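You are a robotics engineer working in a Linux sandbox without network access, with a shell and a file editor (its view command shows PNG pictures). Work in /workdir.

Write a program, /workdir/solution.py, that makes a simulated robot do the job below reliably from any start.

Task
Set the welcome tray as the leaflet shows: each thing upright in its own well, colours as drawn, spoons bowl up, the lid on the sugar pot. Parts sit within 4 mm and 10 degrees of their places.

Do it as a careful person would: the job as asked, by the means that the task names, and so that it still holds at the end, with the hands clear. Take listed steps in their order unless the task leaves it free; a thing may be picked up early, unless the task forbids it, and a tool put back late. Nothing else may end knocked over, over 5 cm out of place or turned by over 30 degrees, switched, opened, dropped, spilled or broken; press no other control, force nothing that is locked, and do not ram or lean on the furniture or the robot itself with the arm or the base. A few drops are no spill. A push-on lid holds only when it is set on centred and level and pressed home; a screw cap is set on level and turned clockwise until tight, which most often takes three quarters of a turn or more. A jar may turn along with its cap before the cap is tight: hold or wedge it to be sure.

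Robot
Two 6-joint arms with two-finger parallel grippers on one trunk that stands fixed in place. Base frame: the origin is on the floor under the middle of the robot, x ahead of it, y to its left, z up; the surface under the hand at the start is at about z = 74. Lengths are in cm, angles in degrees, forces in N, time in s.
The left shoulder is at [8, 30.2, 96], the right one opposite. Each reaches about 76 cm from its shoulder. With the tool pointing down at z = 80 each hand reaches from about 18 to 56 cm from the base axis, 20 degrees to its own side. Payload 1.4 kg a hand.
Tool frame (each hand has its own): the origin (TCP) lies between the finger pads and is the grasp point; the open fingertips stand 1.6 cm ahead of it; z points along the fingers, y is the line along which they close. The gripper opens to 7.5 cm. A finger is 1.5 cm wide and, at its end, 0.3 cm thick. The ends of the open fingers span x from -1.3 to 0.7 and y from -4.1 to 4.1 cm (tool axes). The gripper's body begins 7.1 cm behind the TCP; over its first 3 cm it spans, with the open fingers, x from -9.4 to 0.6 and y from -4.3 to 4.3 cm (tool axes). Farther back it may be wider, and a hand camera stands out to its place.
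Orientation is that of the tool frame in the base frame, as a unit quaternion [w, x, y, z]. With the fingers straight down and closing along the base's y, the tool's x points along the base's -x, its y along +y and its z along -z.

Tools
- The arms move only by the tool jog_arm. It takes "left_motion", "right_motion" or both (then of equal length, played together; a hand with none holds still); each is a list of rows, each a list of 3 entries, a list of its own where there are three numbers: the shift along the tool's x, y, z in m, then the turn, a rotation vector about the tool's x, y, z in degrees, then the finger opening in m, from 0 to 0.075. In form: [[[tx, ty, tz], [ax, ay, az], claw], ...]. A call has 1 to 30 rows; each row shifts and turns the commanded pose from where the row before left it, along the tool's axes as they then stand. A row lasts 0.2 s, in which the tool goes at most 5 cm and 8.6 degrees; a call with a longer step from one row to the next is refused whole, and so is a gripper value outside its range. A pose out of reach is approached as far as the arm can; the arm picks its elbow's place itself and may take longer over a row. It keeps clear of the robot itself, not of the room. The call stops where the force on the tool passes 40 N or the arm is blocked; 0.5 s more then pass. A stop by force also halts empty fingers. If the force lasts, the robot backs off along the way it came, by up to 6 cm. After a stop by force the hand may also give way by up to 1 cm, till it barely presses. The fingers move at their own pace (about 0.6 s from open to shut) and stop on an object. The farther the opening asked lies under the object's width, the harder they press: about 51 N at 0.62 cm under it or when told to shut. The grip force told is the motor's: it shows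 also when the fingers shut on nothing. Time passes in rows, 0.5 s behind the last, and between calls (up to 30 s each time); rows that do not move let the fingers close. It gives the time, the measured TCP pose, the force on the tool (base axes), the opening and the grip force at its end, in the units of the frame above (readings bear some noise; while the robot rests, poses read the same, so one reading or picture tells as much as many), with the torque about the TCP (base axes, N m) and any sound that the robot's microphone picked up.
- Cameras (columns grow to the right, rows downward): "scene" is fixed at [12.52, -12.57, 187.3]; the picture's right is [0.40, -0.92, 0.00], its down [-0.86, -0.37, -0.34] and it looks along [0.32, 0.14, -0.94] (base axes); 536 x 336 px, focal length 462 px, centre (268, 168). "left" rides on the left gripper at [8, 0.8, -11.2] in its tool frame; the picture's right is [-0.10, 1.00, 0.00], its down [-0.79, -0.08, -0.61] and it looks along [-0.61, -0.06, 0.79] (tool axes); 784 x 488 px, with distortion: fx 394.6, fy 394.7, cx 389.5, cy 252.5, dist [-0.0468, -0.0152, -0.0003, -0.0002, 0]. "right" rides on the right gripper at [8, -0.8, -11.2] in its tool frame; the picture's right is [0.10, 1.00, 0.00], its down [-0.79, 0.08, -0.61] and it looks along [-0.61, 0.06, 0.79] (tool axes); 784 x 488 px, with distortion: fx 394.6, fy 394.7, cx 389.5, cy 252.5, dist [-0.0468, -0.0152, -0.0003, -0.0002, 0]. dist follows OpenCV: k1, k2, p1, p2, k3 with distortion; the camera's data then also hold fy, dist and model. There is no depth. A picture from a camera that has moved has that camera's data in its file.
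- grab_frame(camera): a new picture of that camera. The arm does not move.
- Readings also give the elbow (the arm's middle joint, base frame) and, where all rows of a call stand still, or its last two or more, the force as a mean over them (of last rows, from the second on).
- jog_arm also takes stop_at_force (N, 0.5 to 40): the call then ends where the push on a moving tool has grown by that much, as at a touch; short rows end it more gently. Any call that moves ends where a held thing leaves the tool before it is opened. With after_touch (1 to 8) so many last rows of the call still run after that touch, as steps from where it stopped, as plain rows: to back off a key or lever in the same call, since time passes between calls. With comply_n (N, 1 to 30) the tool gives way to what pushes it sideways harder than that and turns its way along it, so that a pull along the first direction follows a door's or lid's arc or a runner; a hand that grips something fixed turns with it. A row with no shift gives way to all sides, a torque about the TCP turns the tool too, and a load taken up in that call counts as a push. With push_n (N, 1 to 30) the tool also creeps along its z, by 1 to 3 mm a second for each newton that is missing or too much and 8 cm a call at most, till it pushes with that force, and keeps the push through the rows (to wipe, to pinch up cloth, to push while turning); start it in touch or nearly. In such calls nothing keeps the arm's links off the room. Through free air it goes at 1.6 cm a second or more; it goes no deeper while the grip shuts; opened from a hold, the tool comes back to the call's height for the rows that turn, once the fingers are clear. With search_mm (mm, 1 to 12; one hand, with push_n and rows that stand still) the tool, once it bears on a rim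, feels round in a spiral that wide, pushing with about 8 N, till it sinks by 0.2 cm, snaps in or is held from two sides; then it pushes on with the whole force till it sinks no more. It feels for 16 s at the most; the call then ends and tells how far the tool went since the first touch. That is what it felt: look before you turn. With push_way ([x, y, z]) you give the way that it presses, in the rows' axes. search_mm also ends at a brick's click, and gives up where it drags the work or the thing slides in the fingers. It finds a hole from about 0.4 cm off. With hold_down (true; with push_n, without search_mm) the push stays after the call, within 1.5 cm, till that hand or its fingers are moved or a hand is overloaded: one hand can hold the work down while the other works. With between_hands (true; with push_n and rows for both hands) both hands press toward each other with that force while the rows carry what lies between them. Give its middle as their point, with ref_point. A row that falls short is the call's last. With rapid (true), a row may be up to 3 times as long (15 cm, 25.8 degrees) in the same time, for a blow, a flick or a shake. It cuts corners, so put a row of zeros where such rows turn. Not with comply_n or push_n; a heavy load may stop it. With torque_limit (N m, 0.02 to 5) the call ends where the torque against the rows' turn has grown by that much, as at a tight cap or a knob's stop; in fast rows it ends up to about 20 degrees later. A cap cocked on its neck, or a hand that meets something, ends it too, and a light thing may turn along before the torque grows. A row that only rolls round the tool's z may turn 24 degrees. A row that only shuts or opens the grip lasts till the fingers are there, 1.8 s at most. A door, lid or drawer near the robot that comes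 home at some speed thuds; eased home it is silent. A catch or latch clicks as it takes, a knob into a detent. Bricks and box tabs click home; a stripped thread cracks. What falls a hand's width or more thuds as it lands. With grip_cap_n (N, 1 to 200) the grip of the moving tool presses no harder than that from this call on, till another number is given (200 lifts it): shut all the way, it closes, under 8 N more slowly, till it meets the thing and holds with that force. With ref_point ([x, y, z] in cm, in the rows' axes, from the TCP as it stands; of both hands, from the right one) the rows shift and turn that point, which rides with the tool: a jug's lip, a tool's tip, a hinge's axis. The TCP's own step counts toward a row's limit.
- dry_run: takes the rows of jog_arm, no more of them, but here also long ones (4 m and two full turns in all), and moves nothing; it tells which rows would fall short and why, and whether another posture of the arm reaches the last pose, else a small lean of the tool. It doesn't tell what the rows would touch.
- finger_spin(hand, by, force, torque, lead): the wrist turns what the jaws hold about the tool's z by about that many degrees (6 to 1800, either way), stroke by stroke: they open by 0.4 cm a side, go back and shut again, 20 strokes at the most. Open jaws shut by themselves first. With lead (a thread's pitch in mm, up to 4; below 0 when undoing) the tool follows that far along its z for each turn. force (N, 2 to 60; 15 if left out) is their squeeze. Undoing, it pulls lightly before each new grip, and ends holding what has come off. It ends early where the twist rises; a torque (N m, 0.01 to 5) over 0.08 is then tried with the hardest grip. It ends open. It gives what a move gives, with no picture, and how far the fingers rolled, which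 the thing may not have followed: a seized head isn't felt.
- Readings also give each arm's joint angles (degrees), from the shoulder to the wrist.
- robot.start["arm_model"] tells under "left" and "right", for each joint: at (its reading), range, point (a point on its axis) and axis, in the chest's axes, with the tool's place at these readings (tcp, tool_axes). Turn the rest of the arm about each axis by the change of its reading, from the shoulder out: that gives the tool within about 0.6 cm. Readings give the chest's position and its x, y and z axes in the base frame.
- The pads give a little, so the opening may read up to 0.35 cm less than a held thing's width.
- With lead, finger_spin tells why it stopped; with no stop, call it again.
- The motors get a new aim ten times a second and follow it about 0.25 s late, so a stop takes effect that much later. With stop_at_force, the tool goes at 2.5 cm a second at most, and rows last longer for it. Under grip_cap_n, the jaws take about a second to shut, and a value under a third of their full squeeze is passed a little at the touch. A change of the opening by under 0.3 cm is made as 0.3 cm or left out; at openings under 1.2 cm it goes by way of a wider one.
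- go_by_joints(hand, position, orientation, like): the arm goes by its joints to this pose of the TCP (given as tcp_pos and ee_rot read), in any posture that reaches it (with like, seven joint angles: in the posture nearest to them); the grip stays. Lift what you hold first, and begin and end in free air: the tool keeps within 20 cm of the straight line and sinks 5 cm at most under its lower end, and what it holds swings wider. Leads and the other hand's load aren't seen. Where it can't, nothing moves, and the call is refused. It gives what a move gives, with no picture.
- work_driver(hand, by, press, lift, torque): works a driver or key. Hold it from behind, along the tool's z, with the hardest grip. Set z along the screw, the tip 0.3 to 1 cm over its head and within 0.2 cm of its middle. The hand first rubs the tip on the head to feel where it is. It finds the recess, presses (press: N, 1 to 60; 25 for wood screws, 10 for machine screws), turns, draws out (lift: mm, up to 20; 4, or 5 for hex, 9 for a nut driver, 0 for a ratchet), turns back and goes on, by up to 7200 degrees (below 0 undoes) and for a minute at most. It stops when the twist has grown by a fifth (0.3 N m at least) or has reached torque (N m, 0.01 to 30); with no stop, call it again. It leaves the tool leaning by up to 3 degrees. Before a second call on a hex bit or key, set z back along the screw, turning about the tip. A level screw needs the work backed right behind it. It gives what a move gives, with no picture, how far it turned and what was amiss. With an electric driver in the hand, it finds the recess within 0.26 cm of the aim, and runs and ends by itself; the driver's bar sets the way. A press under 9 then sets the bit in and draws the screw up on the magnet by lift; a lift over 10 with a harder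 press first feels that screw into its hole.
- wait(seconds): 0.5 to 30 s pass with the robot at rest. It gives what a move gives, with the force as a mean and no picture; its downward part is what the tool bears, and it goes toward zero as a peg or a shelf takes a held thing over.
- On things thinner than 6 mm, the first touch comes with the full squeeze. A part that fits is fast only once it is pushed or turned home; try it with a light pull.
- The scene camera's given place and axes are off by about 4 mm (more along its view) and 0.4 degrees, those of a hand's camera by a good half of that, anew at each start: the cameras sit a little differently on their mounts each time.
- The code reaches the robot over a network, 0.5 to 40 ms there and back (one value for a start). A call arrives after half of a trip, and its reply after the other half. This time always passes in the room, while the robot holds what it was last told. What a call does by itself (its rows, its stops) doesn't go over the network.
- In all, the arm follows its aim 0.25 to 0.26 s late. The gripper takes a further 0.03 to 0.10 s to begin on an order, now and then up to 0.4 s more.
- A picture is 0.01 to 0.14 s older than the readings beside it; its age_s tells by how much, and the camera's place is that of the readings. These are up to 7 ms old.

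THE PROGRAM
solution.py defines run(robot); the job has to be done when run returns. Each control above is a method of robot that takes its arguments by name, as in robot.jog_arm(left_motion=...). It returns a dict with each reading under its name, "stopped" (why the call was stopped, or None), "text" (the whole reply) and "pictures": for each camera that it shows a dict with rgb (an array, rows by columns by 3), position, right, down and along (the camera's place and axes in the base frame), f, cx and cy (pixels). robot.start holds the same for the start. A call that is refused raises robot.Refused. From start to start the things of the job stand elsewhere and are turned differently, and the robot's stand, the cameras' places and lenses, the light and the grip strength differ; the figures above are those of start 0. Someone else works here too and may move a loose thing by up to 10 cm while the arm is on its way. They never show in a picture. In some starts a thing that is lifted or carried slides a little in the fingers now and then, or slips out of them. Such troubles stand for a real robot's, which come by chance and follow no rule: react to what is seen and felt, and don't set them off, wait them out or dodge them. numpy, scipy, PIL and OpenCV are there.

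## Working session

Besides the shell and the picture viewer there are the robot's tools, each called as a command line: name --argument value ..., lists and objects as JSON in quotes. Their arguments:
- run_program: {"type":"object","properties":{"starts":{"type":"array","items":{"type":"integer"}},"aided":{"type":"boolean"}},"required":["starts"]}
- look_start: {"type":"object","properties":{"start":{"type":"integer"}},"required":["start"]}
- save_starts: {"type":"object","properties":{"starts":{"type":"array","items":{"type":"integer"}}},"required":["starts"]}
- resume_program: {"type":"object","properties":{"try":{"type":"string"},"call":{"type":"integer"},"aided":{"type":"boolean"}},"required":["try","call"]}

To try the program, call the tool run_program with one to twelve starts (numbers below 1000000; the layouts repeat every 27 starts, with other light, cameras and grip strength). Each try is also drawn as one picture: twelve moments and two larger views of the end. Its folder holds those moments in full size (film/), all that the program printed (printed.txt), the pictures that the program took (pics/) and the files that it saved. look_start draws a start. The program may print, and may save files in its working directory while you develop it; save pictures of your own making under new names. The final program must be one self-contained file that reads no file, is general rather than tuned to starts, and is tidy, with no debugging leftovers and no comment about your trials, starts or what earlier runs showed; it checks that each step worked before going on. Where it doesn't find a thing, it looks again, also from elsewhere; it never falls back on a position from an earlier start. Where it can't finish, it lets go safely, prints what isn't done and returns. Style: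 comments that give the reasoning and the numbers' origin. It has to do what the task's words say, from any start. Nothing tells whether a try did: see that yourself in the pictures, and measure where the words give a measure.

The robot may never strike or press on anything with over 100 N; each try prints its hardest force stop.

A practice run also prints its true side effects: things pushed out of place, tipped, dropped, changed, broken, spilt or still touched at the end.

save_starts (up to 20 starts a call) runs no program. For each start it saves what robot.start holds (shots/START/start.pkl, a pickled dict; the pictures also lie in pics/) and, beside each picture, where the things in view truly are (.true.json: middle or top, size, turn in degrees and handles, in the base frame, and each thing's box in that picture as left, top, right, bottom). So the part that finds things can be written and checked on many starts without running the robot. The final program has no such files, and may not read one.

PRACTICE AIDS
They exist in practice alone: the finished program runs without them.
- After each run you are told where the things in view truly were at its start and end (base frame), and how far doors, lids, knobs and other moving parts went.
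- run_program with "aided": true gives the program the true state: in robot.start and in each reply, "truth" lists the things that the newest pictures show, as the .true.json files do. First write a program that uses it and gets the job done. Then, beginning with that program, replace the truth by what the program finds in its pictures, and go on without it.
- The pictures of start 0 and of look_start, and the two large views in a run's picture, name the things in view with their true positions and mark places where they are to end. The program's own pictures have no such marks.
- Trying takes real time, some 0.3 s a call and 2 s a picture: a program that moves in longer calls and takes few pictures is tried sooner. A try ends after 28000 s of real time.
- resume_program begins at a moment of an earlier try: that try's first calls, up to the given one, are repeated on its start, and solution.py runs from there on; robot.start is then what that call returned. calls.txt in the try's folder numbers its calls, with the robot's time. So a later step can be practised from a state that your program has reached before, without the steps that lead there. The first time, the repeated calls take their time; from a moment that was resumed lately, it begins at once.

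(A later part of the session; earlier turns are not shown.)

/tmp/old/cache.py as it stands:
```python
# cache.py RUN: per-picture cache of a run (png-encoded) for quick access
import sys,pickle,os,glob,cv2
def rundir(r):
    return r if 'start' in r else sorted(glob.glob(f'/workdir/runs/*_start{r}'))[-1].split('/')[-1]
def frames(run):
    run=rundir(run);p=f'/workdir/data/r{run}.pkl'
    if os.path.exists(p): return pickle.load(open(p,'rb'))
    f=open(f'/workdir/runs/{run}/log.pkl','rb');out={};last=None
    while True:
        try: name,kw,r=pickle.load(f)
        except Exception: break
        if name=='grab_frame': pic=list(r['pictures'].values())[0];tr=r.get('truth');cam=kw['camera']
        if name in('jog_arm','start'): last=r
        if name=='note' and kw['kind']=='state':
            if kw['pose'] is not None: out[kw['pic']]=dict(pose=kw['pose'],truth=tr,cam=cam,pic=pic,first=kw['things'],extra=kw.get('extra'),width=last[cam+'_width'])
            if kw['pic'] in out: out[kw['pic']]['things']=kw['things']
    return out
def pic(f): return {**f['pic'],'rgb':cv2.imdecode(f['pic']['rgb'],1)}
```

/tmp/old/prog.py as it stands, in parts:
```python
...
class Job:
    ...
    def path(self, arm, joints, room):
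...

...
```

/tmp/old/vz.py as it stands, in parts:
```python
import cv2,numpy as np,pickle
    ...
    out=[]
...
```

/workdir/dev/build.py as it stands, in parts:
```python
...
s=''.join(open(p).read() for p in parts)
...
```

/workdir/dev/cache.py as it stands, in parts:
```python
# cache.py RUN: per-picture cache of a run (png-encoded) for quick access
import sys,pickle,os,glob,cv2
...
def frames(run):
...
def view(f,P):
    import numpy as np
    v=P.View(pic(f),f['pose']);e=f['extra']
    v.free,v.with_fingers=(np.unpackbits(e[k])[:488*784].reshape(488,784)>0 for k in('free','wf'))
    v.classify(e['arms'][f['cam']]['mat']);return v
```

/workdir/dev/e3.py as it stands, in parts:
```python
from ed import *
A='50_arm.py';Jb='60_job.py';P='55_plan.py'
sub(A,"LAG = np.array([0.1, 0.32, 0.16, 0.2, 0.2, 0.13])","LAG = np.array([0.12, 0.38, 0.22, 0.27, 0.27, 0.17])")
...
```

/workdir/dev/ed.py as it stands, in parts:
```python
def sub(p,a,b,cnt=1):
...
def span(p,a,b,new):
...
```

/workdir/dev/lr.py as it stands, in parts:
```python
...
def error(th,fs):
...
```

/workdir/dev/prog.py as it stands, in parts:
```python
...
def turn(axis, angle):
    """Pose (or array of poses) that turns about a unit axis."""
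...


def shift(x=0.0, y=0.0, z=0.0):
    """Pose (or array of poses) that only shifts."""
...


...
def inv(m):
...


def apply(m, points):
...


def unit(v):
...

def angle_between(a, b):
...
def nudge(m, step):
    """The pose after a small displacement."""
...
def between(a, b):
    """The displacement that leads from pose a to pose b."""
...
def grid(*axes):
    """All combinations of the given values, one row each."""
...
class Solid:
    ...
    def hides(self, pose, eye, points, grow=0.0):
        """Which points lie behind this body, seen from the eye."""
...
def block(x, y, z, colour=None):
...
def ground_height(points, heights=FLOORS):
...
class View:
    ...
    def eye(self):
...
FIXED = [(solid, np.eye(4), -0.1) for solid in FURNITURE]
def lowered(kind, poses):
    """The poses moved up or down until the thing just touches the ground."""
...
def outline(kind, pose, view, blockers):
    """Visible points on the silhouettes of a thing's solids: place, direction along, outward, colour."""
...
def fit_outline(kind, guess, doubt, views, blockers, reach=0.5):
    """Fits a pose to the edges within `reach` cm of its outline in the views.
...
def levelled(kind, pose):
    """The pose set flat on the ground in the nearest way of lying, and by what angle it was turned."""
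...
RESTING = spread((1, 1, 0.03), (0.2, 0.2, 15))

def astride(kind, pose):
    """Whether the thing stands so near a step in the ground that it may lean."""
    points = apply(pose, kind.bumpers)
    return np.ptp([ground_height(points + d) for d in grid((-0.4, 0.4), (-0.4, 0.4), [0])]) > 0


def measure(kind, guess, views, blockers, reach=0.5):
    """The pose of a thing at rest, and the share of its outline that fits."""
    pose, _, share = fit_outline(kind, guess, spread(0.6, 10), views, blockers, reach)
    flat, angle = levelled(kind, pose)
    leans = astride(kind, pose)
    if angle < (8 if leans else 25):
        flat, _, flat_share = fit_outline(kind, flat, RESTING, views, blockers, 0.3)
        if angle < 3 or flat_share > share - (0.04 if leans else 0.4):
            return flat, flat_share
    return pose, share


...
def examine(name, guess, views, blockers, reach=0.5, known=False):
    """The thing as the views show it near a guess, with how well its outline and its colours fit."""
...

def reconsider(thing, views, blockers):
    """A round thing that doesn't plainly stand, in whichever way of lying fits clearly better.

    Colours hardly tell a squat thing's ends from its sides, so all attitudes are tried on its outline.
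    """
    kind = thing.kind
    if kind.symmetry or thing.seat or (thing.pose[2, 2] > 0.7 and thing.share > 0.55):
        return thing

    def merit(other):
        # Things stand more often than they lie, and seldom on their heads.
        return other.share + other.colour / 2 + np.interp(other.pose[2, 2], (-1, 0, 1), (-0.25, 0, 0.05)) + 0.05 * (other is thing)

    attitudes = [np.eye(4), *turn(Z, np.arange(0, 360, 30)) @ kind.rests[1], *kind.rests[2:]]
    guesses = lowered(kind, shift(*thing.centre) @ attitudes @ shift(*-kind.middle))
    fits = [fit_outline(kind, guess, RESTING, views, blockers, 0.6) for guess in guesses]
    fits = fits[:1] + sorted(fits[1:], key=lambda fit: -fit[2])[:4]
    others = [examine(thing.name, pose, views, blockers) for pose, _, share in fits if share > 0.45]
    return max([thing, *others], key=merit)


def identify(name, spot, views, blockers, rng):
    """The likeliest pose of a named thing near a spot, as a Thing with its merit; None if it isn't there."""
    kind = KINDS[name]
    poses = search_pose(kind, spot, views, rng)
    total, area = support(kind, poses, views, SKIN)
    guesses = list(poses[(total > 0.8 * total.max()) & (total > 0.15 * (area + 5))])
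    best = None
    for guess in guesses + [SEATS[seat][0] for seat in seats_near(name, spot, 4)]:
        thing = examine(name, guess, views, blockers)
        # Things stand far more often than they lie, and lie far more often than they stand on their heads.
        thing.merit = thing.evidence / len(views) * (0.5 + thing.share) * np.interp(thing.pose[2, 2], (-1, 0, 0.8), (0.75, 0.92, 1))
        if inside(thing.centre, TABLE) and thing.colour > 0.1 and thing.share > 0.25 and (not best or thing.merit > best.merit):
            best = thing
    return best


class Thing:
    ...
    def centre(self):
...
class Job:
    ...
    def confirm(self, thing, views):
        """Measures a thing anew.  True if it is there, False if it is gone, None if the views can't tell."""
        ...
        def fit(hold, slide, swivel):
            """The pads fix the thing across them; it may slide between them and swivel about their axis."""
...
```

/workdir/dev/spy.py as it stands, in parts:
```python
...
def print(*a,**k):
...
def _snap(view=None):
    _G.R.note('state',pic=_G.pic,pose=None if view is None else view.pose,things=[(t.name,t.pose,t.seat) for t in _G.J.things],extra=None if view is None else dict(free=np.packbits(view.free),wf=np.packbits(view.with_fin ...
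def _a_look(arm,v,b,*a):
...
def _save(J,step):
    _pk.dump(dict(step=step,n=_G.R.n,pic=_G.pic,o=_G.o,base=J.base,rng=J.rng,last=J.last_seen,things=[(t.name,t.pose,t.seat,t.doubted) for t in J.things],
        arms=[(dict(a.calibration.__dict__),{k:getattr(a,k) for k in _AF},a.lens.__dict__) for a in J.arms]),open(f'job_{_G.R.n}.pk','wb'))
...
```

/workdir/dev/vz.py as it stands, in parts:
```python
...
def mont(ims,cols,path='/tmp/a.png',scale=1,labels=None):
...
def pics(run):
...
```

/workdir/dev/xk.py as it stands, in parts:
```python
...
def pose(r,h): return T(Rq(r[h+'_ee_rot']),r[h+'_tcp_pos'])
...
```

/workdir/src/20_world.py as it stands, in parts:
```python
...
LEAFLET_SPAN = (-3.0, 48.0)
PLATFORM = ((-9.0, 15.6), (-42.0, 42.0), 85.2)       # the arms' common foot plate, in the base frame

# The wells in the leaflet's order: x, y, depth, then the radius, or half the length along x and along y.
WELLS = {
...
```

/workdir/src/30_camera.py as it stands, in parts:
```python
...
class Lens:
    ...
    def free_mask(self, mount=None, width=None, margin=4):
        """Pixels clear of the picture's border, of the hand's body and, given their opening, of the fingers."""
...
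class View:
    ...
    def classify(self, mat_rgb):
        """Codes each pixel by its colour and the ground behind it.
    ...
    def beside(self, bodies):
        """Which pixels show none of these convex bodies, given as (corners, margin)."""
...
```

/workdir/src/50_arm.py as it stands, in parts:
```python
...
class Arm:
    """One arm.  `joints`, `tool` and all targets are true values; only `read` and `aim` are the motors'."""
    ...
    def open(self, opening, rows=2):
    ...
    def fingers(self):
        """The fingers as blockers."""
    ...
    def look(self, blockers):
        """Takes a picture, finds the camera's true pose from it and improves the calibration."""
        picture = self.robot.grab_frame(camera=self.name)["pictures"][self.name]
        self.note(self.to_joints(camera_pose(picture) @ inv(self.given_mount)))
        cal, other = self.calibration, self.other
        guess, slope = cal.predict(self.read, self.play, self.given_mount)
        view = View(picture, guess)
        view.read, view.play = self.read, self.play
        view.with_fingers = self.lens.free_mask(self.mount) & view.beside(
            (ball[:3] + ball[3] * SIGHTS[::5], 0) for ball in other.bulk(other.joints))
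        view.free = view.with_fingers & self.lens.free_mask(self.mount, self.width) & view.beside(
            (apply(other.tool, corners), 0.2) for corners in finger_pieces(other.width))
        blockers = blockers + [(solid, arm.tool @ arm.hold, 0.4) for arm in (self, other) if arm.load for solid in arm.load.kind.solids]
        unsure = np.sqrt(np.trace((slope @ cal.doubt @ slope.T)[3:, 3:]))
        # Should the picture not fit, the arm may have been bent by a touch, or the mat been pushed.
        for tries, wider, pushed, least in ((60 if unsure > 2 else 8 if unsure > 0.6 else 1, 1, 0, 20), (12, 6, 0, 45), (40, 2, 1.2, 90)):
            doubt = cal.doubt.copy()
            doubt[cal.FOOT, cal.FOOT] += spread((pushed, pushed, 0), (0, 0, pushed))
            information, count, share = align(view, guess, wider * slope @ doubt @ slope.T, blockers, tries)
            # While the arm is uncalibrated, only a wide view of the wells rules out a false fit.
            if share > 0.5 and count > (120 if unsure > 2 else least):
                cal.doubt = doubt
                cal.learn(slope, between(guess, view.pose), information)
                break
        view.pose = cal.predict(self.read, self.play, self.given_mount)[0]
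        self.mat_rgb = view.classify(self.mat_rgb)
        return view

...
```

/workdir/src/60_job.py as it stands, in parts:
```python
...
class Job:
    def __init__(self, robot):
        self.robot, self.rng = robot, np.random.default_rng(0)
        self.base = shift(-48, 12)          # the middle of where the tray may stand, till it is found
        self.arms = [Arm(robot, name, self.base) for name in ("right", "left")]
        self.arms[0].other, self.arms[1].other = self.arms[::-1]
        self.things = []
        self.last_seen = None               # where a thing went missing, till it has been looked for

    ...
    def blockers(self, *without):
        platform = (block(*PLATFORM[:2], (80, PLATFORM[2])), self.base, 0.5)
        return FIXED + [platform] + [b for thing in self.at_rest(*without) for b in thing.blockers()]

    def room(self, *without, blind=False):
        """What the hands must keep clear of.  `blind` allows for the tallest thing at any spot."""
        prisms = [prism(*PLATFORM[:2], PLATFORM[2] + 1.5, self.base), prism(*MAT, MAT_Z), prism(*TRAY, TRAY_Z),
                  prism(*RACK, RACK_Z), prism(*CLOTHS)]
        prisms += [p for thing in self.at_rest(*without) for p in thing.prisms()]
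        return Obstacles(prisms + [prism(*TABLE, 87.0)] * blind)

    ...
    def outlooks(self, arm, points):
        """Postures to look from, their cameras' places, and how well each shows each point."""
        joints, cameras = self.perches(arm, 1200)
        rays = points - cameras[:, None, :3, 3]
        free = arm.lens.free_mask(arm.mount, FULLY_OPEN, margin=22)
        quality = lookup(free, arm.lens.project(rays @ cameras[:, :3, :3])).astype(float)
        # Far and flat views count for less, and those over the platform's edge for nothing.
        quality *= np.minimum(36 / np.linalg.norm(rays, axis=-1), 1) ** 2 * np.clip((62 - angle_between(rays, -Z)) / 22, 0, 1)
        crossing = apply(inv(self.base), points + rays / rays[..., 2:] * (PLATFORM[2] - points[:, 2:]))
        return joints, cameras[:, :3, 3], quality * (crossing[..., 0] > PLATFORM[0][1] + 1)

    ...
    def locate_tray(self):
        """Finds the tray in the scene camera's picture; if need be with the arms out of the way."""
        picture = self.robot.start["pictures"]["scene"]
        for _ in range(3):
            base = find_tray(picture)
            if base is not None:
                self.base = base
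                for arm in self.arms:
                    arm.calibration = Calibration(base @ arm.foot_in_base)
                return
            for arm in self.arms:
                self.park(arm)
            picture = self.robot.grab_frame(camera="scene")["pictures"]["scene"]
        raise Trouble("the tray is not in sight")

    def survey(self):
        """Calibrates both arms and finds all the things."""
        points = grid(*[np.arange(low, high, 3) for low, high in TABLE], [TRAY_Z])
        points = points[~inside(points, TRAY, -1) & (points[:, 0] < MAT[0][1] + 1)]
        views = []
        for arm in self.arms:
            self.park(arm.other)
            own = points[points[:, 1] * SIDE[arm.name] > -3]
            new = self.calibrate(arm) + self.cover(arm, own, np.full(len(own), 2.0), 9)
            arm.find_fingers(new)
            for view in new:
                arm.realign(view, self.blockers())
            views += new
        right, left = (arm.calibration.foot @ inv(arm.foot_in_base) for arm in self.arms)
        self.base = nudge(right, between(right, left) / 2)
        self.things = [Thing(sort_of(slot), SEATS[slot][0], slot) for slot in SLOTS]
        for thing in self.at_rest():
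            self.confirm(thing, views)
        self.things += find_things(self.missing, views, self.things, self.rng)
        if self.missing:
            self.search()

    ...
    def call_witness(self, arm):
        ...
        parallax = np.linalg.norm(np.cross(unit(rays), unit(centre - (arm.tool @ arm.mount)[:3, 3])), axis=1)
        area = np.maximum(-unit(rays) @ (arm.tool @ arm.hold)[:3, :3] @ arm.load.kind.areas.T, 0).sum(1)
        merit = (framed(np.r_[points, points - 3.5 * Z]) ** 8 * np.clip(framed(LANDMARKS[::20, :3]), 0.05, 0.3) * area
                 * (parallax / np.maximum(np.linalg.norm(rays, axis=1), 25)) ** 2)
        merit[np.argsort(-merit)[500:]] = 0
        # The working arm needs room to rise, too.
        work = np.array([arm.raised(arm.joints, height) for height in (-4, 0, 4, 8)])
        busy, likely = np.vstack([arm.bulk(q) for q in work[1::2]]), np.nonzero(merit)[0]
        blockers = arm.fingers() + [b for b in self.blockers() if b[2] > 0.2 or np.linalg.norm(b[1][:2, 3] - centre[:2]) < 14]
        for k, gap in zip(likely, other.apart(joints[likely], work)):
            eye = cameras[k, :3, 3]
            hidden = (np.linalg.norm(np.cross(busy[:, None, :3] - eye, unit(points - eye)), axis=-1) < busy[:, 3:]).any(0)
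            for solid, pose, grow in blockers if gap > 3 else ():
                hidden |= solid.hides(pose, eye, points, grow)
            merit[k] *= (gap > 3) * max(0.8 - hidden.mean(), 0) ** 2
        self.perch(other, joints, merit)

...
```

```bash
cd /workdir/src; cat 30_camera.py
```

```text
# ----------------------------------------------------------------------------------- pictures

def camera_pose(picture):
    m = np.eye(4)
    m[:3] = np.c_[picture["right"], picture["down"], picture["along"], picture["position"]]
    return m


class Lens:
    def __init__(self, picture):
        self.focal = np.array([picture["f"], picture.get("fy", picture["f"])])
        self.centre = np.array([picture["cx"], picture["cy"]])
        self.dist = picture.get("dist", np.zeros(5))
        self.shape = picture["rgb"].shape[:2]

    def rays(self, stride):
        """The direction, in the camera's frame, of every so-many-th pixel."""
        v, u = np.mgrid[stride // 2:self.shape[0]:stride, stride // 2:self.shape[1]:stride]
        pixels = np.stack([u, v], -1)
        rays = np.dstack([(pixels - self.centre) / self.focal, np.ones(u.shape)])
        for _ in range(5):
            rays[..., :2] += (pixels - self.project(rays)) / self.focal
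        return rays

    def project(self, points):
        """Pixels of points in the camera's frame; those beside or behind it land off the picture."""
        depth = np.maximum(points[..., 2], 0.01)
        x, y = points[..., 0] / depth, points[..., 1] / depth
        k1, k2, p1, p2 = self.dist[:4]
        r2 = np.minimum(x * x + y * y, 2.5)
        gain = 1 + k1 * r2 + k2 * r2 * r2
        bent = np.stack([x * gain + 2 * p1 * x * y + p2 * (r2 + 2 * x * x),
                         y * gain + p1 * (r2 + 2 * y * y) + 2 * p2 * x * y], -1)
        return np.clip(bent * self.focal + self.centre, -5000, 5000)

    def free_mask(self, mount=None, width=None, margin=4):
        """Pixels clear of the picture's border, of the hand's body and, given their opening, of the fingers."""
        free = np.zeros(self.shape, np.uint8)
        free[1:-1, 1:-1] = 1
        if mount is not None:
            back = inv(mount)
            for corners in finger_pieces(width) if width is not None else ():
                cv2.fillConvexPoly(free, cv2.convexHull(self.project(apply(back, corners)).astype(np.int32)), 0)
            free[int(self.project(apply(back, np.array([FINGER_FRONT, 0, -5.0])))[1]):] = 0
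        return cv2.erode(free, np.ones((2 * margin + 1,) * 2, np.uint8)) > 0


def lookup(image, pixels):
    """The image's values at the nearest pixels; its border stands for all that lies outside."""
    u = np.clip(np.rint(pixels[..., 0]), 0, image.shape[1] - 1).astype(int)
    v = np.clip(np.rint(pixels[..., 1]), 0, image.shape[0] - 1).astype(int)
    return image[v, u]


def sample(image, pixels):
    """The image's values, interpolated, on a two-dimensional array of pixel positions."""
    return cv2.remap(image, pixels.astype(np.float32), None, cv2.INTER_LINEAR, borderMode=cv2.BORDER_REPLICATE)


class View:
    """A picture with the pose of its camera."""

    def __init__(self, picture, pose):
        self.lens = Lens(picture)
        self.rgb = picture["rgb"]
        self.free = self.lens.free_mask()       # the pixels that are not taken up by the robot
        self.with_fingers = self.free           # the same and those that show its fingers
        self.pose = pose
        self.codes = None

    @property
    def eye(self):
        return self.pose[:3, 3]

    def project(self, points):
        return self.lens.project((points - self.eye) @ self.pose[:3, :3])

    def sees(self, points, blockers=()):
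        """Which points are in the picture and behind none of the (solid, pose, margin) blockers."""
        seen = lookup(self.free, self.project(points))
        for solid, pose, grow in blockers:
            if seen.any():
                seen[seen] = ~solid.hides(pose, self.eye, points[seen], grow)
        return seen

    def classify(self, mat_rgb):
        """Codes each pixel by its colour and the ground behind it.

        The colours are balanced on the mat; `mat_rgb` is how that looked in the camera's last
        picture, and how it looks now is given back.
        """
        rays = self.lens.rays(4) @ self.pose[:3, :3].T
        ground = np.full(rays.shape[:2], 3, np.uint8)
        for label, area, z in ((1, TABLE, TABLE_Z), (0, MAT, MAT_Z), (1, RACK, RACK_Z), (2, TRAY, MAT_Z), (2, TRAY, TRAY_Z)):
            ground[inside(self.eye + rays * (self.eye[2] - z) / np.maximum(-rays[..., 2:], 0.01), area)] = label
        seen = self.rgb[2::4, 2::4][(ground == 0) & self.free[2::4, 2::4]]
        if mat_rgb is not None:
            seen = seen[abs(features(seen) - features(mat_rgb)).max(1) < 0.5]
        if len(seen) > 600 or mat_rgb is None:
            mat_rgb = np.median(seen, 0) if len(seen) else MAT_RGB
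        # A bright mat may be its sheen as well as the exposure, so brightness is only half evened out.
        balance = ((features(MAT_RGB) - features(mat_rgb)) * (1, 1, 0.5)).astype(np.float32)
        steps = squash(features(cv2.GaussianBlur(self.rgb, (3, 3), 0)) + balance) * LEVELS
        cell = np.ravel_multi_index(tuple(np.moveaxis(steps.astype(int), -1, 0)), LEVELS, mode="clip")
        ground = cv2.resize(ground, self.rgb.shape[1::-1], interpolation=cv2.INTER_NEAREST).astype(np.int32)
        self.codes = (ground * CELLS + cell).astype(np.int32)
        return mat_rgb

    def beside(self, bodies):
        """Which pixels show none of these convex bodies, given as (corners, margin)."""
        mask = np.ones(self.lens.shape, np.uint8)
        for corners, grow in bodies:
            corners = (corners - self.eye) @ self.pose[:3, :3]
            if corners[:, 2].min() > 1:
                hull = cv2.convexHull(self.lens.project(corners).astype(np.int32))
                cv2.fillConvexPoly(mask, hull, 0)
                cv2.polylines(mask, [hull], True, 0, 1 + int(max(grow, 0) * 2 * self.lens.focal[0] / corners[:, 2].mean()))
        return mask > 0

    def without(self, blockers):
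        """A copy in which the pixels that show the robot or these (solid, pose, margin) blockers tell no colour."""
        masked = copy.copy(self)
        clear = self.beside((apply(pose, solid.corners), grow) for solid, pose, grow in blockers)
        masked.codes = np.where(self.free & clear, self.codes, np.int32(BLANK))
        return masked

    def evidence(self, colours, pixels):
        return EVIDENCE[colours, lookup(self.codes, pixels)]

    def edges(self, points, along, outward, span, strength):
        """Looks for an edge within `span` pixels across each point of an outline.

        strength(change, spots) rates the relative change of colour, going inward, at each spot.
        Gives each edge's pixel, its direction across, and a weight that is 0 where there is none.
        """
        pixels = self.project(points)
        tangent = unit(self.project(points + 0.01 * along) - pixels)
        across = np.c_[-tangent[:, 1], tangent[:, 0]]
        across *= np.sign(((self.project(points + 0.01 * outward) - pixels) * across).sum(1))[:, None]
        pitch = 0.5 if span < 8 else 1.0
        steps = np.arange(-span - 2 * pitch, span + 2.1 * pitch, pitch)
        spots = pixels[:, None] + steps[:, None] * across[:, None]
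        colour = sum(sample(self.rgb, spots + k * tangent[:, None]).astype(np.float32) for k in (-1.5, 0, 1.5)) / 3
        # 10 grey levels keep the grain of dark parts from counting as a large relative change.
        change = (colour[:, :-2] - colour[:, 2:]) / (2 * pitch) / (colour.mean(1, keepdims=True) + 10)
        rating, steps = strength(change, spots[:, 1:-1], across), steps[1:-1]
        rating = rating * lookup(self.free, spots[:, 1:-1])
        peak = (rating[:, 1:-1] >= rating[:, :-2]) & (rating[:, 1:-1] >= rating[:, 2:])
        k = np.argmax(rating[:, 1:-1] * peak * np.exp(-0.5 * (steps[1:-1] / span) ** 2), 1) + 1
        rows = np.arange(len(k))
        before, best, after = rating[rows, k - 1], rating[rows, k], rating[rows, k + 1]
        offset = steps[k] + pitch * np.clip(0.5 * (before - after) / np.minimum(before - 2 * best + after, -1e-6), -1, 1)
        weight = np.clip((best - 0.025) / 0.08, 0, 1) * peak[rows, k - 1]
        return pixels + offset[:, None] * across, across, weight

    def linearise(self, points, centre, found, across):
        """How far the points project from the edges found, and how that changes if they move together."""
        pixels = self.project(points)
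        slope = np.stack([((self.project(points + 0.001 * axis) - pixels) * across).sum(1) for axis in (X, Y, Z)], 1) * 1000
        return ((pixels - found) * across).sum(1), np.c_[slope, np.cross(points - centre, slope) * np.radians(1)]


def robust(miss, weight, span):
    """Weights (1 / pixel squared) that fade for edges far off.

    Neighbouring points err together, so each counts as a third of a measurement.
    """
    sigma = max(span / 3.5, 0.6)
    return weight / (1 + (miss / sigma) ** 2) ** 2 / sigma ** 2 / 3


def narrowing(span):
    """Search widths, in pixels, from a first one down to the finest."""
    spans = [span]
    while spans[-1] > 3:
        spans.append(spans[-1] * 0.72)
    return spans + [2.5]


def align(view, guess, doubt, blockers, tries=1):
    """Sets the view's pose so that the furniture's edges fit its picture.

    `guess` and its covariance `doubt` are what was known before.  With several tries the fit also
    starts from poses scattered accordingly.  Gives the information matrix of the picture alone and
    how many edge points fit, as a count and as a share of those in sight.
    """
    view.pose = guess
    points, outward, change, when = np.split(LANDMARKS, [3, 6, 9], axis=1)
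    facing = np.sign(((view.eye - points) * outward).sum(1))
    keep = (when[:, 0] == 0) | (when[:, 0] == facing)
    for solid, pose, grow in blockers:
        keep[keep] = ~solid.hides(pose, view.eye, points[keep], grow)
    points, outward, change = points[keep], outward[keep], change[keep]
    firm = inv(doubt)
    wobble = np.sqrt(np.trace(doubt[:3, :3])) / 25 + np.radians(np.sqrt(np.trace(doubt[3:, 3:])))
    first_span = np.clip(1.5 * view.lens.focal[0] * wobble, 5, 20)
    scatter = np.random.default_rng(0).multivariate_normal(np.zeros(6), doubt, tries)
    scatter[0] = 0
    best = (0, 0.0, guess, np.zeros((6, 6)))
    for step in scatter:
        view.pose = nudge(guess, step)
        for span in narrowing(first_span):
            i = view.sees(points)
            if i.sum() < 12:
                break
            found, across, weight = view.edges(points[i], np.cross(Z, outward[i]), outward[i], span,
                                               lambda c, *_: (c * change[i, None]).sum(-1))
            miss, slope = view.linearise(points[i], view.eye, found, across)
            w = robust(miss, weight, span)
            information = slope.T * w @ slope
            pull = slope.T * w @ miss - firm @ between(guess, view.pose)
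            view.pose = nudge(view.pose, np.linalg.solve(information + firm, pull))
        else:
            fits = (abs(miss) < 1) & (weight > 0.1)
            if fits.sum() > best[0]:
                best = (fits.sum(), fits.mean(), view.pose, information)
    view.pose = best[2]
    return best[3], best[0], best[1]


def find_tray(picture):
    """The base frame's pose in the tray's frame, from the scene camera; None if the tray is hidden."""
    view = View(picture, camera_pose(picture))
    # Seen from above at one pixel a centimetre, the mat is bluish, the tray and the table reddish.
    xs, ys = np.arange(-5.0, 100), np.arange(-100.0, 100)
    pixels = view.project(grid(xs, ys, [MAT_Z + 1])).reshape(len(xs), len(ys), 2)
    colour = sample(view.rgb, pixels).astype(np.float32)
    redness = np.clip((colour[..., 0] - colour[..., 2]) / (colour[..., 0] + colour[..., 2] + 30), -0.15, 0.15)
    plan = grid(np.arange(-25.0, 16), np.arange(-48.0, 49))
    pattern = np.where(inside(plan, MAT) & ~inside(plan, TRAY) & ~inside(plan, RACK), -1, 1).reshape(41, 97)
    match = cv2.matchTemplate(redness * lookup(view.free, pixels), (pattern - pattern.mean()).astype(np.float32), cv2.TM_CCORR)
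    i, j = np.unravel_index(match.argmax(), match.shape)
    base = shift(-25 - xs[i], -48 - ys[j])
    guess = base @ camera_pose(picture)
    # The camera is off by 0.4 cm and 0.4 degrees; the tray's place and heading are still rough.
    carry = lever(guess[:3, 3] - (0, 0, TRAY_Z))
    rough = carry @ spread((1.5, 1.5, 0.01), (0.01, 0.01, 2)) @ carry.T
    doubt = rough + spread(0.4, 0.4)
    _, count, _ = align(view, guess, doubt, [(solid, np.eye(4), -0.1) for solid in FURNITURE], tries=30)
    if count < 150:
        return None
    step = inv(carry) @ rough @ inv(doubt) @ between(guess, view.pose)
    return shift(step[0], step[1]) @ turn(Z, step[5]) @ base
```

```bash
cd /workdir/dev; cat > /tmp/e1.py <<'E'
from ed import *
span('40_things.py','def astride(kind, pose):','def measure(','''def downhill(kind, pose):
    """If the thing stands so near a step in the ground that it may lean, the direction of that; else zero."""
    points = np.concatenate([apply(pose, kind.bumpers) + d for d in grid((-0.4, 0.4), (-0.4, 0.4), [0])])
    heights = ground_height(points)
    return unit((heights.mean() - heights) @ points * (1, 1, 0)) if np.ptp(heights) > 0 else np.zeros(3)


''')
sub('40_things.py','leans = astride(kind, pose)','leans = downhill(kind, pose).any()')
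span('40_things.py','def reconsider(','def identify(','''def reconsider(thing, views, blockers):
    """A thing that doesn't plainly stand, in whichever way of leaning or lying fits clearly better.

    Colours hardly tell a squat thing's ends from its sides, so all attitudes are tried on its outline.
    """
    def merit(other):
        # Things stand more often than they lie, and seldom on their heads.
        return other.share + other.colour / 2 + np.interp(other.pose[2, 2], (-1, 0, 1), (-0.25, 0, 0.05)) + 0.05 * (other is thing)

    kind, stands, guesses = thing.kind, thing.pose[2, 2] > 0.7, []
    if thing.seat:
        return thing
    way = downhill(kind, thing.pose)
    if stands and thing.share < 0.75 and way.any():
        # It is the top that was seen best, so that stays where it is.
        top = levelled(kind, thing.pose)[0] @ shift(z=kind.height)
        guesses += [lowered(kind, nudge(top, np.r_[0, 0, 0, angle * np.cross(Z, way)]) @ shift(z=-kind.height)) for angle in (14, 23)]
    if not (kind.symmetry or stands and thing.share > 0.55):
        attitudes = [np.eye(4), *turn(Z, np.arange(0, 360, 30)) @ kind.rests[1], *kind.rests[2:]]
        poses = lowered(kind, shift(*thing.centre) @ attitudes @ shift(*-kind.middle))
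        fits = [fit_outline(kind, pose, RESTING, views, blockers, 0.6) for pose in poses]
        guesses += [pose for pose, _, share in fits[:1] + sorted(fits[1:], key=lambda fit: -fit[2])[:4] if share > 0.45]
    return max([thing] + [examine(thing.name, pose, views, blockers, known=True) for pose in guesses], key=merit)


''')
E
PYTHONPATH=.:$PYTHONPATH python /tmp/e1.py; grep -n "astride" ../src/*.py; python build.py; cat > rc.py <<'E'
# rc.py RUN name pics(a,b;c)...: replay of confirm
import sys,time,numpy as np
import prog as P
from cache import frames,view
from lr import error
np.set_printoptions(precision=2,suppress=True,linewidth=200)
F=frames(sys.argv[1])
for a in sys.argv[3:]:
    fs=[F[int(k)] for k in a.split(',')];V=[view(f,P) for f in fs];e=fs[-1]['extra']
    J=P.Job.__new__(P.Job);J.base=e['base'];J.things=[P.Thing(*t) for t in fs[-1]['first']];J.arms=[]
    th=[t for t in J.things if t.name.startswith(sys.argv[2]) and not t.seat];th=min(th,key=lambda t:np.linalg.norm(t.centre-V[-1].eye))
    t=time.process_time();S=[];o=P.reconsider
    def rec(*a): S.append(o(*a));return S[-1]
    P.reconsider=rec;r=J.confirm(th,V);P.reconsider=o;s=S[-1]
    print(a,r,f's{s.share:.2f} c{s.colour:.2f} tilt {P.angle_between(s.pose[:3,2],P.Z):.0f}',s.pose[:3,2],f'h{np.degrees(np.arctan2(s.pose[1,0],s.pose[0,0])):.0f}',error(s,fs),f'{time.process_time()-t:.1f}s')
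E
python rc.py 038_start15 cup 211 212 213 213,214 219 219,220 221,222,223 224 225 226 226,227 232 232,233
```

```text
211 True s0.34 c0.53 tilt 0 [-0. -0.  1.] h-108 [-0.68 -0.1   0.7 ] 0.4s
212 True s0.41 c0.55 tilt 10 [-0.17 -0.05  0.98] h-109 [-0.26 -0.03  0.34] 0.4s
213 True s0.44 c0.65 tilt 11 [-0.18 -0.08  0.98] h-100 [-0.14  0.01  0.37] 0.3s
213,214 True s0.39 c0.54 tilt 11 [-0.18 -0.07  0.98] h-102 [-0.04 -0.    0.19] 0.8s
219 True s0.40 c0.48 tilt 14 [-0.24 -0.03  0.97] h-111 [-0.19 -0.07  0.36] 0.4s
219,220 True s0.37 c0.49 tilt 14 [-0.23 -0.07  0.97] h-110 [-0.15  0.    0.31] 0.8s
221,222,223 True s0.77 c0.32 tilt 20 [-0.34 -0.    0.94] h-123 [-0.14 -0.04  0.3 ] 0.8s
224 True s0.45 c0.47 tilt 13 [-0.21 -0.06  0.97] h-99 [ 0.01 -0.01  0.28] 0.3s
225 True s0.68 c0.36 tilt 20 [-0.33 -0.07  0.94] h-120 [-0.04  0.18  0.03] 0.3s
226 True s0.43 c0.43 tilt 15 [-0.25 -0.05  0.97] h-101 [ 0.05 -0.04  0.27] 0.4s
226,227 True s0.37 c0.39 tilt 16 [-0.27 -0.    0.96] h-105 [-0.11 -0.19  0.48] 0.7s
232 True s0.56 c0.51 tilt 8 [-0.13 -0.06  0.99] h-118 [-0.51  0.09  0.28] 0.3s
232,233 True s0.56 c0.40 tilt 11 [-0.17 -0.09  0.98] h-116 [-0.5   0.12  0.4 ] 0.7s
```

```bash
cd /workdir/dev; python ov.py 038_start15 211:cup 213:cup 220:cup -224:cup -227:cup -222:cup
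```

```text
(no output)
```

View /tmp/a.png

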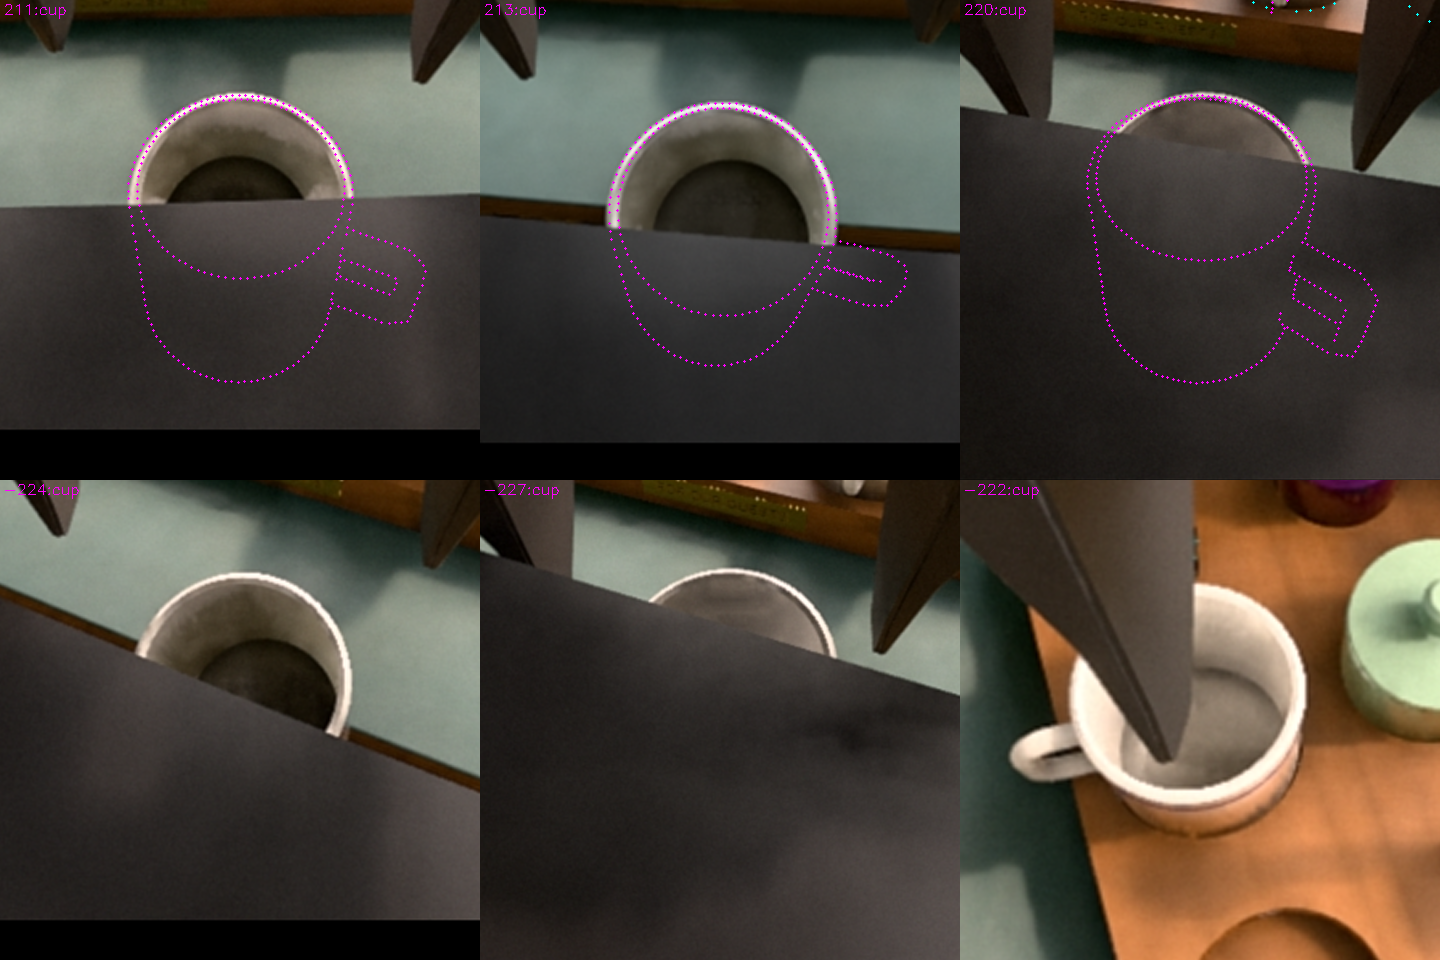

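```bash
cd /workdir/dev; cat > /tmp/e1.py <<'E'
from ed import *
sub('20_world.py','''PLATFORM = ((-9.0, 15.6), (-42.0, 42.0), 85.2)       # the arms' common foot plate, in the base frame
''','''PLATFORM = ((-9.0, 15.6), (-42.0, 42.0), 85.2)       # the arms' common foot plate, in the base frame
PLATE = block(*PLATFORM[:2], (80, PLATFORM[2]))
''')
sub('30_camera.py','''    def without(self, blockers):''','''    def past_plate(self, base):
        """Which pixels don't show the robot's foot plate, which reaches behind the camera."""
        rays = self.lens.rays(4) @ self.pose[:3, :3].T
        hidden = PLATE.hides(base, self.eye, self.eye + 100 * rays.reshape(-1, 3), 0.3).reshape(rays.shape[:2])
        return cv2.resize(hidden.astype(np.uint8), self.lens.shape[::-1], interpolation=cv2.INTER_NEAREST) == 0

    def without(self, blockers):''')
sub('50_arm.py','''        view.with_fingers = self.lens.free_mask(self.mount) & view.beside(''','''        view.with_fingers = self.lens.free_mask(self.mount) & view.past_plate(self.base) & view.beside(''')
sub('50_arm.py','''    @property
    def flange(self):''','''    @property
    def base(self):
        return self.calibration.foot @ inv(self.foot_in_base)

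    @property
    def flange(self):''')
sub('60_job.py','''        right, left = (arm.calibration.foot @ inv(arm.foot_in_base) for arm in self.arms)
        self.base = nudge(right, between(right, left) / 2)
''','''        right, left = self.arms
        self.base = nudge(right.base, between(right.base, left.base) / 2)
''')
sub('60_job.py','''        platform = (block(*PLATFORM[:2], (80, PLATFORM[2])), self.base, 0.5)
        return FIXED + [platform] + [b for''','''        return FIXED + [b for''')
sub('60_job.py','''        blockers = arm.fingers() + [b for b in self.blockers() if b[2] > 0.2 or np.linalg.norm(b[1][:2, 3] - centre[:2]) < 14]''','''        blockers = [(PLATE, self.base, 0.5)] + arm.fingers() + [b for b in self.blockers() if np.linalg.norm(b[1][:2, 3] - centre[:2]) < 14]''')
sub('60_job.py','''        crossing = apply(inv(self.base), points + rays / rays[..., 2:] * (PLATFORM[2] - points[:, 2:]))
''','''        crossing = apply(inv(self.base), points + rays / rays[..., 2:] * (PLATFORM[2] - points[:, 2:]))
''')
E
PYTHONPATH=.:$PYTHONPATH python /tmp/e1.py; python build.py
python - <<'E'
s=open('cache.py').read()
s=s.replace("    v.classify(e['arms']","    m=v.past_plate(e['base']);v.free&=m;v.with_fingers&=m\n    v.classify(e['arms']")
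open('cache.py','w').write(s)
E
python rc.py 038_start15 cup 211 212 213 213,214 219 219,220 221,222,223 224 225 226 226,227 232 232,233; sed -n 1,75p ../runs/038_start15/log.txt | grep -n "pic\|mount" | tail -3
```

```text
211 True s0.52 c0.47 tilt 11 [-0.2  -0.01  0.98] h-100 [-0.13 -0.15  0.48] 0.4s
212 True s0.52 c0.44 tilt 11 [-0.19 -0.05  0.98] h-101 [-0.1  -0.07  0.38] 0.4s
213 True s0.50 c0.64 tilt 12 [-0.19 -0.08  0.98] h-100 [-0.13  0.01  0.37] 0.4s
213,214 True s0.50 c0.54 tilt 12 [-0.19 -0.07  0.98] h-100 [-0.    0.01  0.18] 0.7s
219 True s0.51 c0.34 tilt 13 [-0.22 -0.03  0.98] h-100 [-0.03 -0.13  0.41] 0.4s
219,220 True s0.53 c0.30 tilt 14 [-0.23 -0.07  0.97] h-98 [ 0.06 -0.05  0.36] 0.8s
221,222,223 True s0.77 c0.32 tilt 20 [-0.34 -0.    0.94] h-123 [-0.14 -0.04  0.3 ] 1.1s
224 True s0.54 c0.45 tilt 15 [-0.25 -0.06  0.97] h-97 [0.14 0.   0.24] 0.4s
225 True s0.68 c0.40 tilt 19 [-0.31 -0.07  0.95] h-117 [-0.08  0.16  0.08] 0.4s
226 True s0.50 c0.36 tilt 15 [-0.25 -0.01  0.97] h-101 [-0.04 -0.17  0.44] 0.4s
226,227 True s0.54 c0.26 tilt 18 [-0.31 -0.02  0.95] h-99 [ 0.11 -0.19  0.45] 0.8s
232 True s0.59 c0.52 tilt 8 [-0.13 -0.06  0.99] h-118 [-0.51  0.09  0.28] 0.5s
232,233 True s0.61 c0.43 tilt 11 [-0.16 -0.09  0.98] h-116 [-0.52  0.12  0.4 ] 1.0s
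57:  92   pic 28 left 87/0.78 d0.02,0.02
67: 102   pic 29 right 286/0.91 d0.02,0.10
68: 103   pic 30 left 150/0.82 d0.07,0.05
```

```bash
cd /workdir/dev; cat > /tmp/t.py <<'E'
import sys
sys.path.insert(0,'/workdir/dev')
import prog as P, st, numpy as np, cv2, vz
from cache import frames,view
J=st.job('038_start15',961);F=frames('038_start15');ims=[]
print(J.base[:3,3],[a.base[:3,3] for a in J.arms])
for k in (211,213,220,224):
    f=F[k];v=view(f,P);a=[a for a in J.arms if a.name==f['cam']][0];m=v.past_plate(a.base)
    im=v.rgb.copy();im[cv2.Canny(m.astype(np.uint8)*255,50,100)>0]=(255,0,255);ims.append(im[::-1,::-1])
vz.mont(ims,2,labels=list('abcd'))
E
python /tmp/t.py
```

```text
[-43.83   7.57   0.  ] [array([-42.31,   7.64,  -0.34]), array([-40.87,   7.87,  -0.66])]
```

View /tmp/a.png

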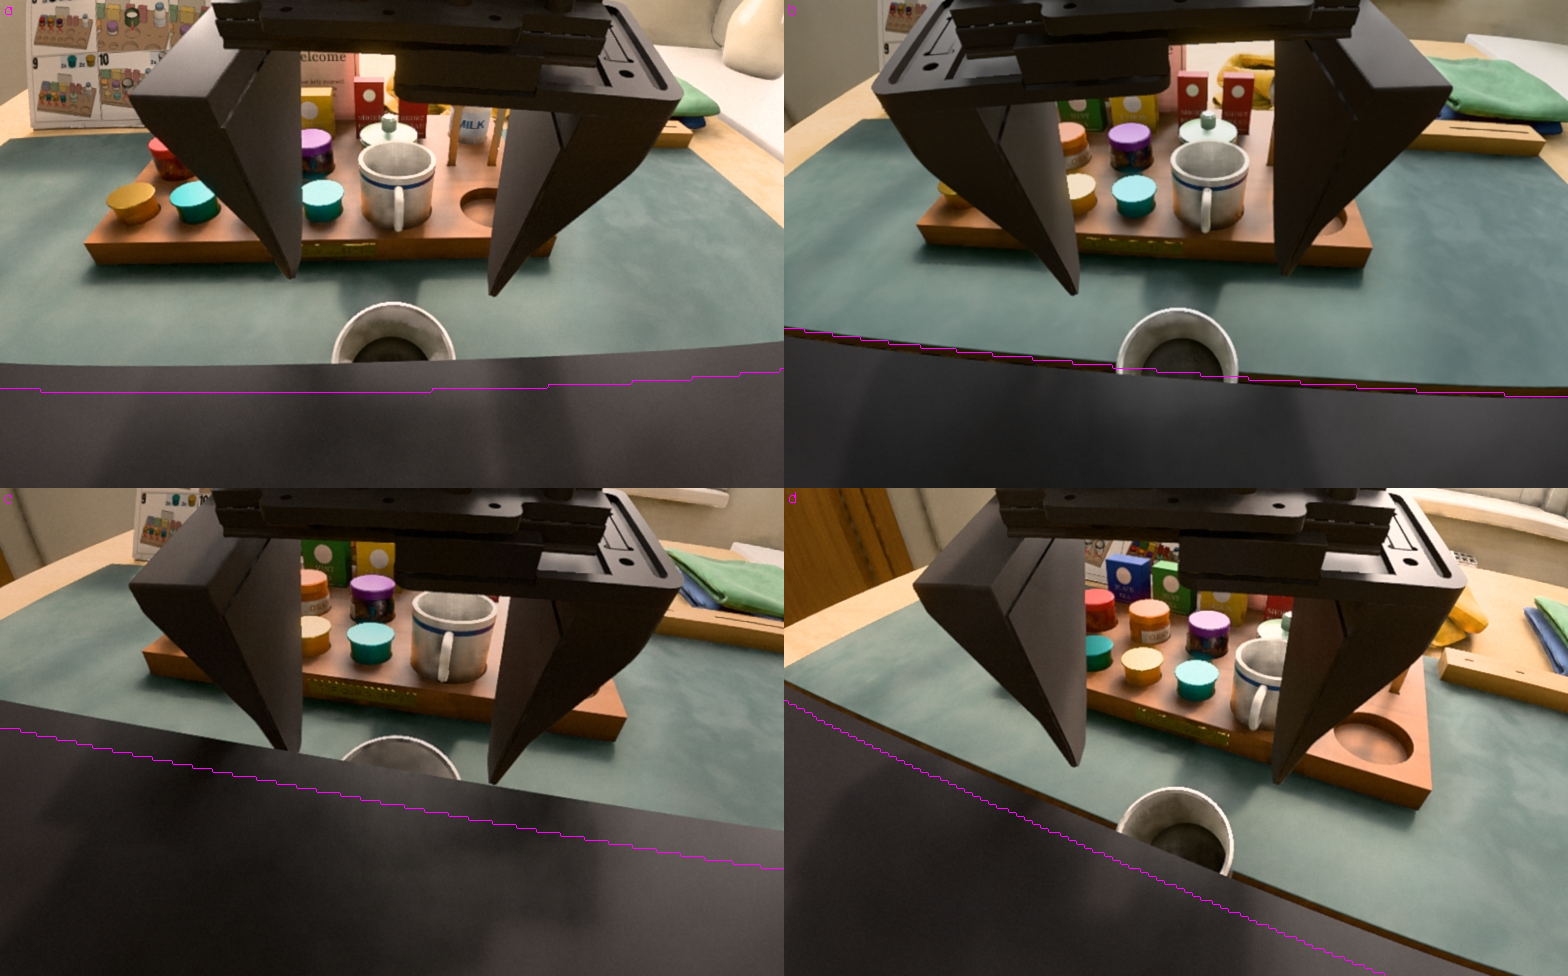

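```bash
cd /workdir/dev; sed -i 's/self.eye + 100 \* rays.reshape(-1, 3), 0.3)/self.eye + 100 * rays.reshape(-1, 3), 0.8)/' ../src/30_camera.py; python build.py; cat > /tmp/t.py <<'E'
import sys,time
sys.path.insert(0,'/workdir/dev')
import prog as P, st, numpy as np, cv2, vz
from cache import frames,view
from lr import error
J=st.job('038_start15',961);F=frames('038_start15')
for a in J.arms: print(P.apply(a.base,np.array([15.6,-13,85.2])))
print(P.apply(J.base,np.array([15.6,-13,85.2])))
r,l=J.arms;B=P.nudge(r.base,P.between(r.base,l.base)/2)
for f in F.values(): f['extra']['base']=B
def conf(ks,pose):
    fs=[F[k] for k in ks];V=[view(f,P) for f in fs]
    J.things=[P.Thing(*t) for t in fs[-1]['things']];th=min([t for t in J.things if t.name=='cup'],key=lambda t:np.linalg.norm(t.centre-(-23,-5,78)))
    if pose is not None: th.pose=pose
    S=[];o=P.reconsider
    def rec(*a): S.append(o(*a));return S[-1]
    P.reconsider=rec;r=J.confirm(th,V);P.reconsider=o
    if not S: print(ks,r);return th.pose
    s=S[-1];print(ks,r,f's{s.share:.2f} c{s.colour:.2f} tilt {P.angle_between(s.pose[:3,2],P.Z):.0f}',s.pose[:3,2],f'h{np.degrees(np.arctan2(s.pose[1,0],s.pose[0,0])):.0f}',error(s,fs));return th.pose
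p=conf(list(range(1,26)),None)
for ks in ([211],[212],[213],[213,214],[219,220],[221,222,223],[224],[226,227],[232,233]): conf(ks,p)
E
python /tmp/t.py
```

```text
[-27.84  -5.43  85.04]
[-26.43  -5.53  84.68]
[-28.34  -5.57  85.2 ]Traceback (most recent call last):
  File "/tmp/t.py", line 20, in <module>
    p=conf(list(range(1,26)),None)
  File "/tmp/t.py", line 13, in conf
    J.things=[P.Thing(*t) for t in fs[-1]['things']];th=min([t for t in J.things if t.name=='cup'],key=lambda t:np.linalg.norm(t.centre-(-23,-5,78)))
                                                        ~~~^^^^^^^^^^^^^^^^^^^^^^^^^^^^^^^^^^^^^^^^^^^^^^^^^^^^^^^^^^^^^^^^^^^^^^^^^^^^^^^^^^^^^^^^^^
ValueError: min() iterable argument is empty
```

```bash
cd /workdir/dev; cat > /tmp/e1.py <<'E'
from ed import *
sub('50_arm.py','''    def base(self):
        return self.calibration.foot @ inv(self.foot_in_base)
''','''    def base(self):
        """The pose of the robot's base, midway between where the two arms' calibrations put it."""
        own, other = (arm.calibration.foot @ inv(arm.foot_in_base) for arm in (self, self.other))
        return nudge(own, between(own, other) / 2)
''')
sub('60_job.py','''        right, left = self.arms
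        self.base = nudge(right.base, between(right.base, left.base) / 2)
''','')
sub('60_job.py','''        self.base = shift(-48, 12)          # the middle of where the tray may stand, till it is found
        self.arms = [Arm(robot, name, self.base) for name in ("right", "left")]
''','''        # Till the tray is found, it is taken to stand in the middle of where it may.
        self.arms = [Arm(robot, name, shift(-48, 12)) for name in ("right", "left")]
''')
sub('60_job.py','''                self.base = base
''','')
sub('60_job.py','PLATFORM[2] + 1.5, self.base)','PLATFORM[2] + 1.5, self.arms[0].base)')
sub('60_job.py','apply(inv(self.base), points','apply(inv(arm.base), points')
sub('60_job.py','(PLATE, self.base, 0.5)','(PLATE, arm.base, 0.8)')
E
PYTHONPATH=.:$PYTHONPATH python /tmp/e1.py; grep -n "self.base" ../src/*.py; sed -i 's/base=_G.J.base/base=_G.J.arms[0].base/; s/base=J.base,rng/base=J.arms[0].base,rng/' spy.py; sed -i 's/J=Job(Fake(D\[.start.\]));J.locate_tray()/&;J.base=J.arms[0].base/' pl.py; python build.py; sed -i 's/^p=conf(list(range(1,26)),None)/p=conf(list(range(1,27)),None)/; s/^r,l=J.arms.*/B=J.arms[0].base/' /tmp/t.py; python /tmp/t.py
```

```text
../src/50_arm.py:333:        view.with_fingers = self.lens.free_mask(self.mount) & view.past_plate(self.base) & view.beside(
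[-27.14  -5.48  84.86]
[-27.14  -5.48  84.86]
[-28.34  -5.57  85.2 ]
[1, 2, 3, 4, 5, 6, 7, 8, 9, 10, 11, 12, 13, 14, 15, 16, 17, 18, 19, 20, 21, 22, 23, 24, 25, 26] True s0.82 c0.30 tilt 21 [-0.36 -0.01  0.93] h141 None
[211] True s0.97 c0.36 tilt 11 [-0.19  0.01  0.98] h146 [-0.73  1.41  0.25]
[212] True s0.97 c0.34 tilt 12 [-0.2  -0.05  0.98] h142 [-0.63  1.61  0.23]
[213] True s0.93 c0.50 tilt 11 [-0.18 -0.06  0.98] h145 [-0.79  1.62  0.33]
[213, 214] True s0.93 c0.50 tilt 11 [-0.18 -0.06  0.98] h145 [-0.79  1.62  0.33]
[219, 220] True s0.92 c0.35 tilt 15 [-0.21 -0.14  0.97] h148 [-0.44  1.67  0.04]
[221, 222, 223] True s0.78 c0.33 tilt 20 [-0.34 -0.    0.94] h-123 [-0.14 -0.04  0.31]
[224] True s0.80 c0.25 tilt 15 [-0.26 -0.02  0.96] h141 [-0.27  1.6  -0.21]
[226, 227] True s0.90 c0.18 tilt 15 [-0.25 -0.07  0.96] h142 [-0.5   1.68  0.13]
[232, 233] True s0.94 c0.46 tilt 12 [-0.18 -0.1   0.98] h149 [-0.94  1.61  0.47]
```

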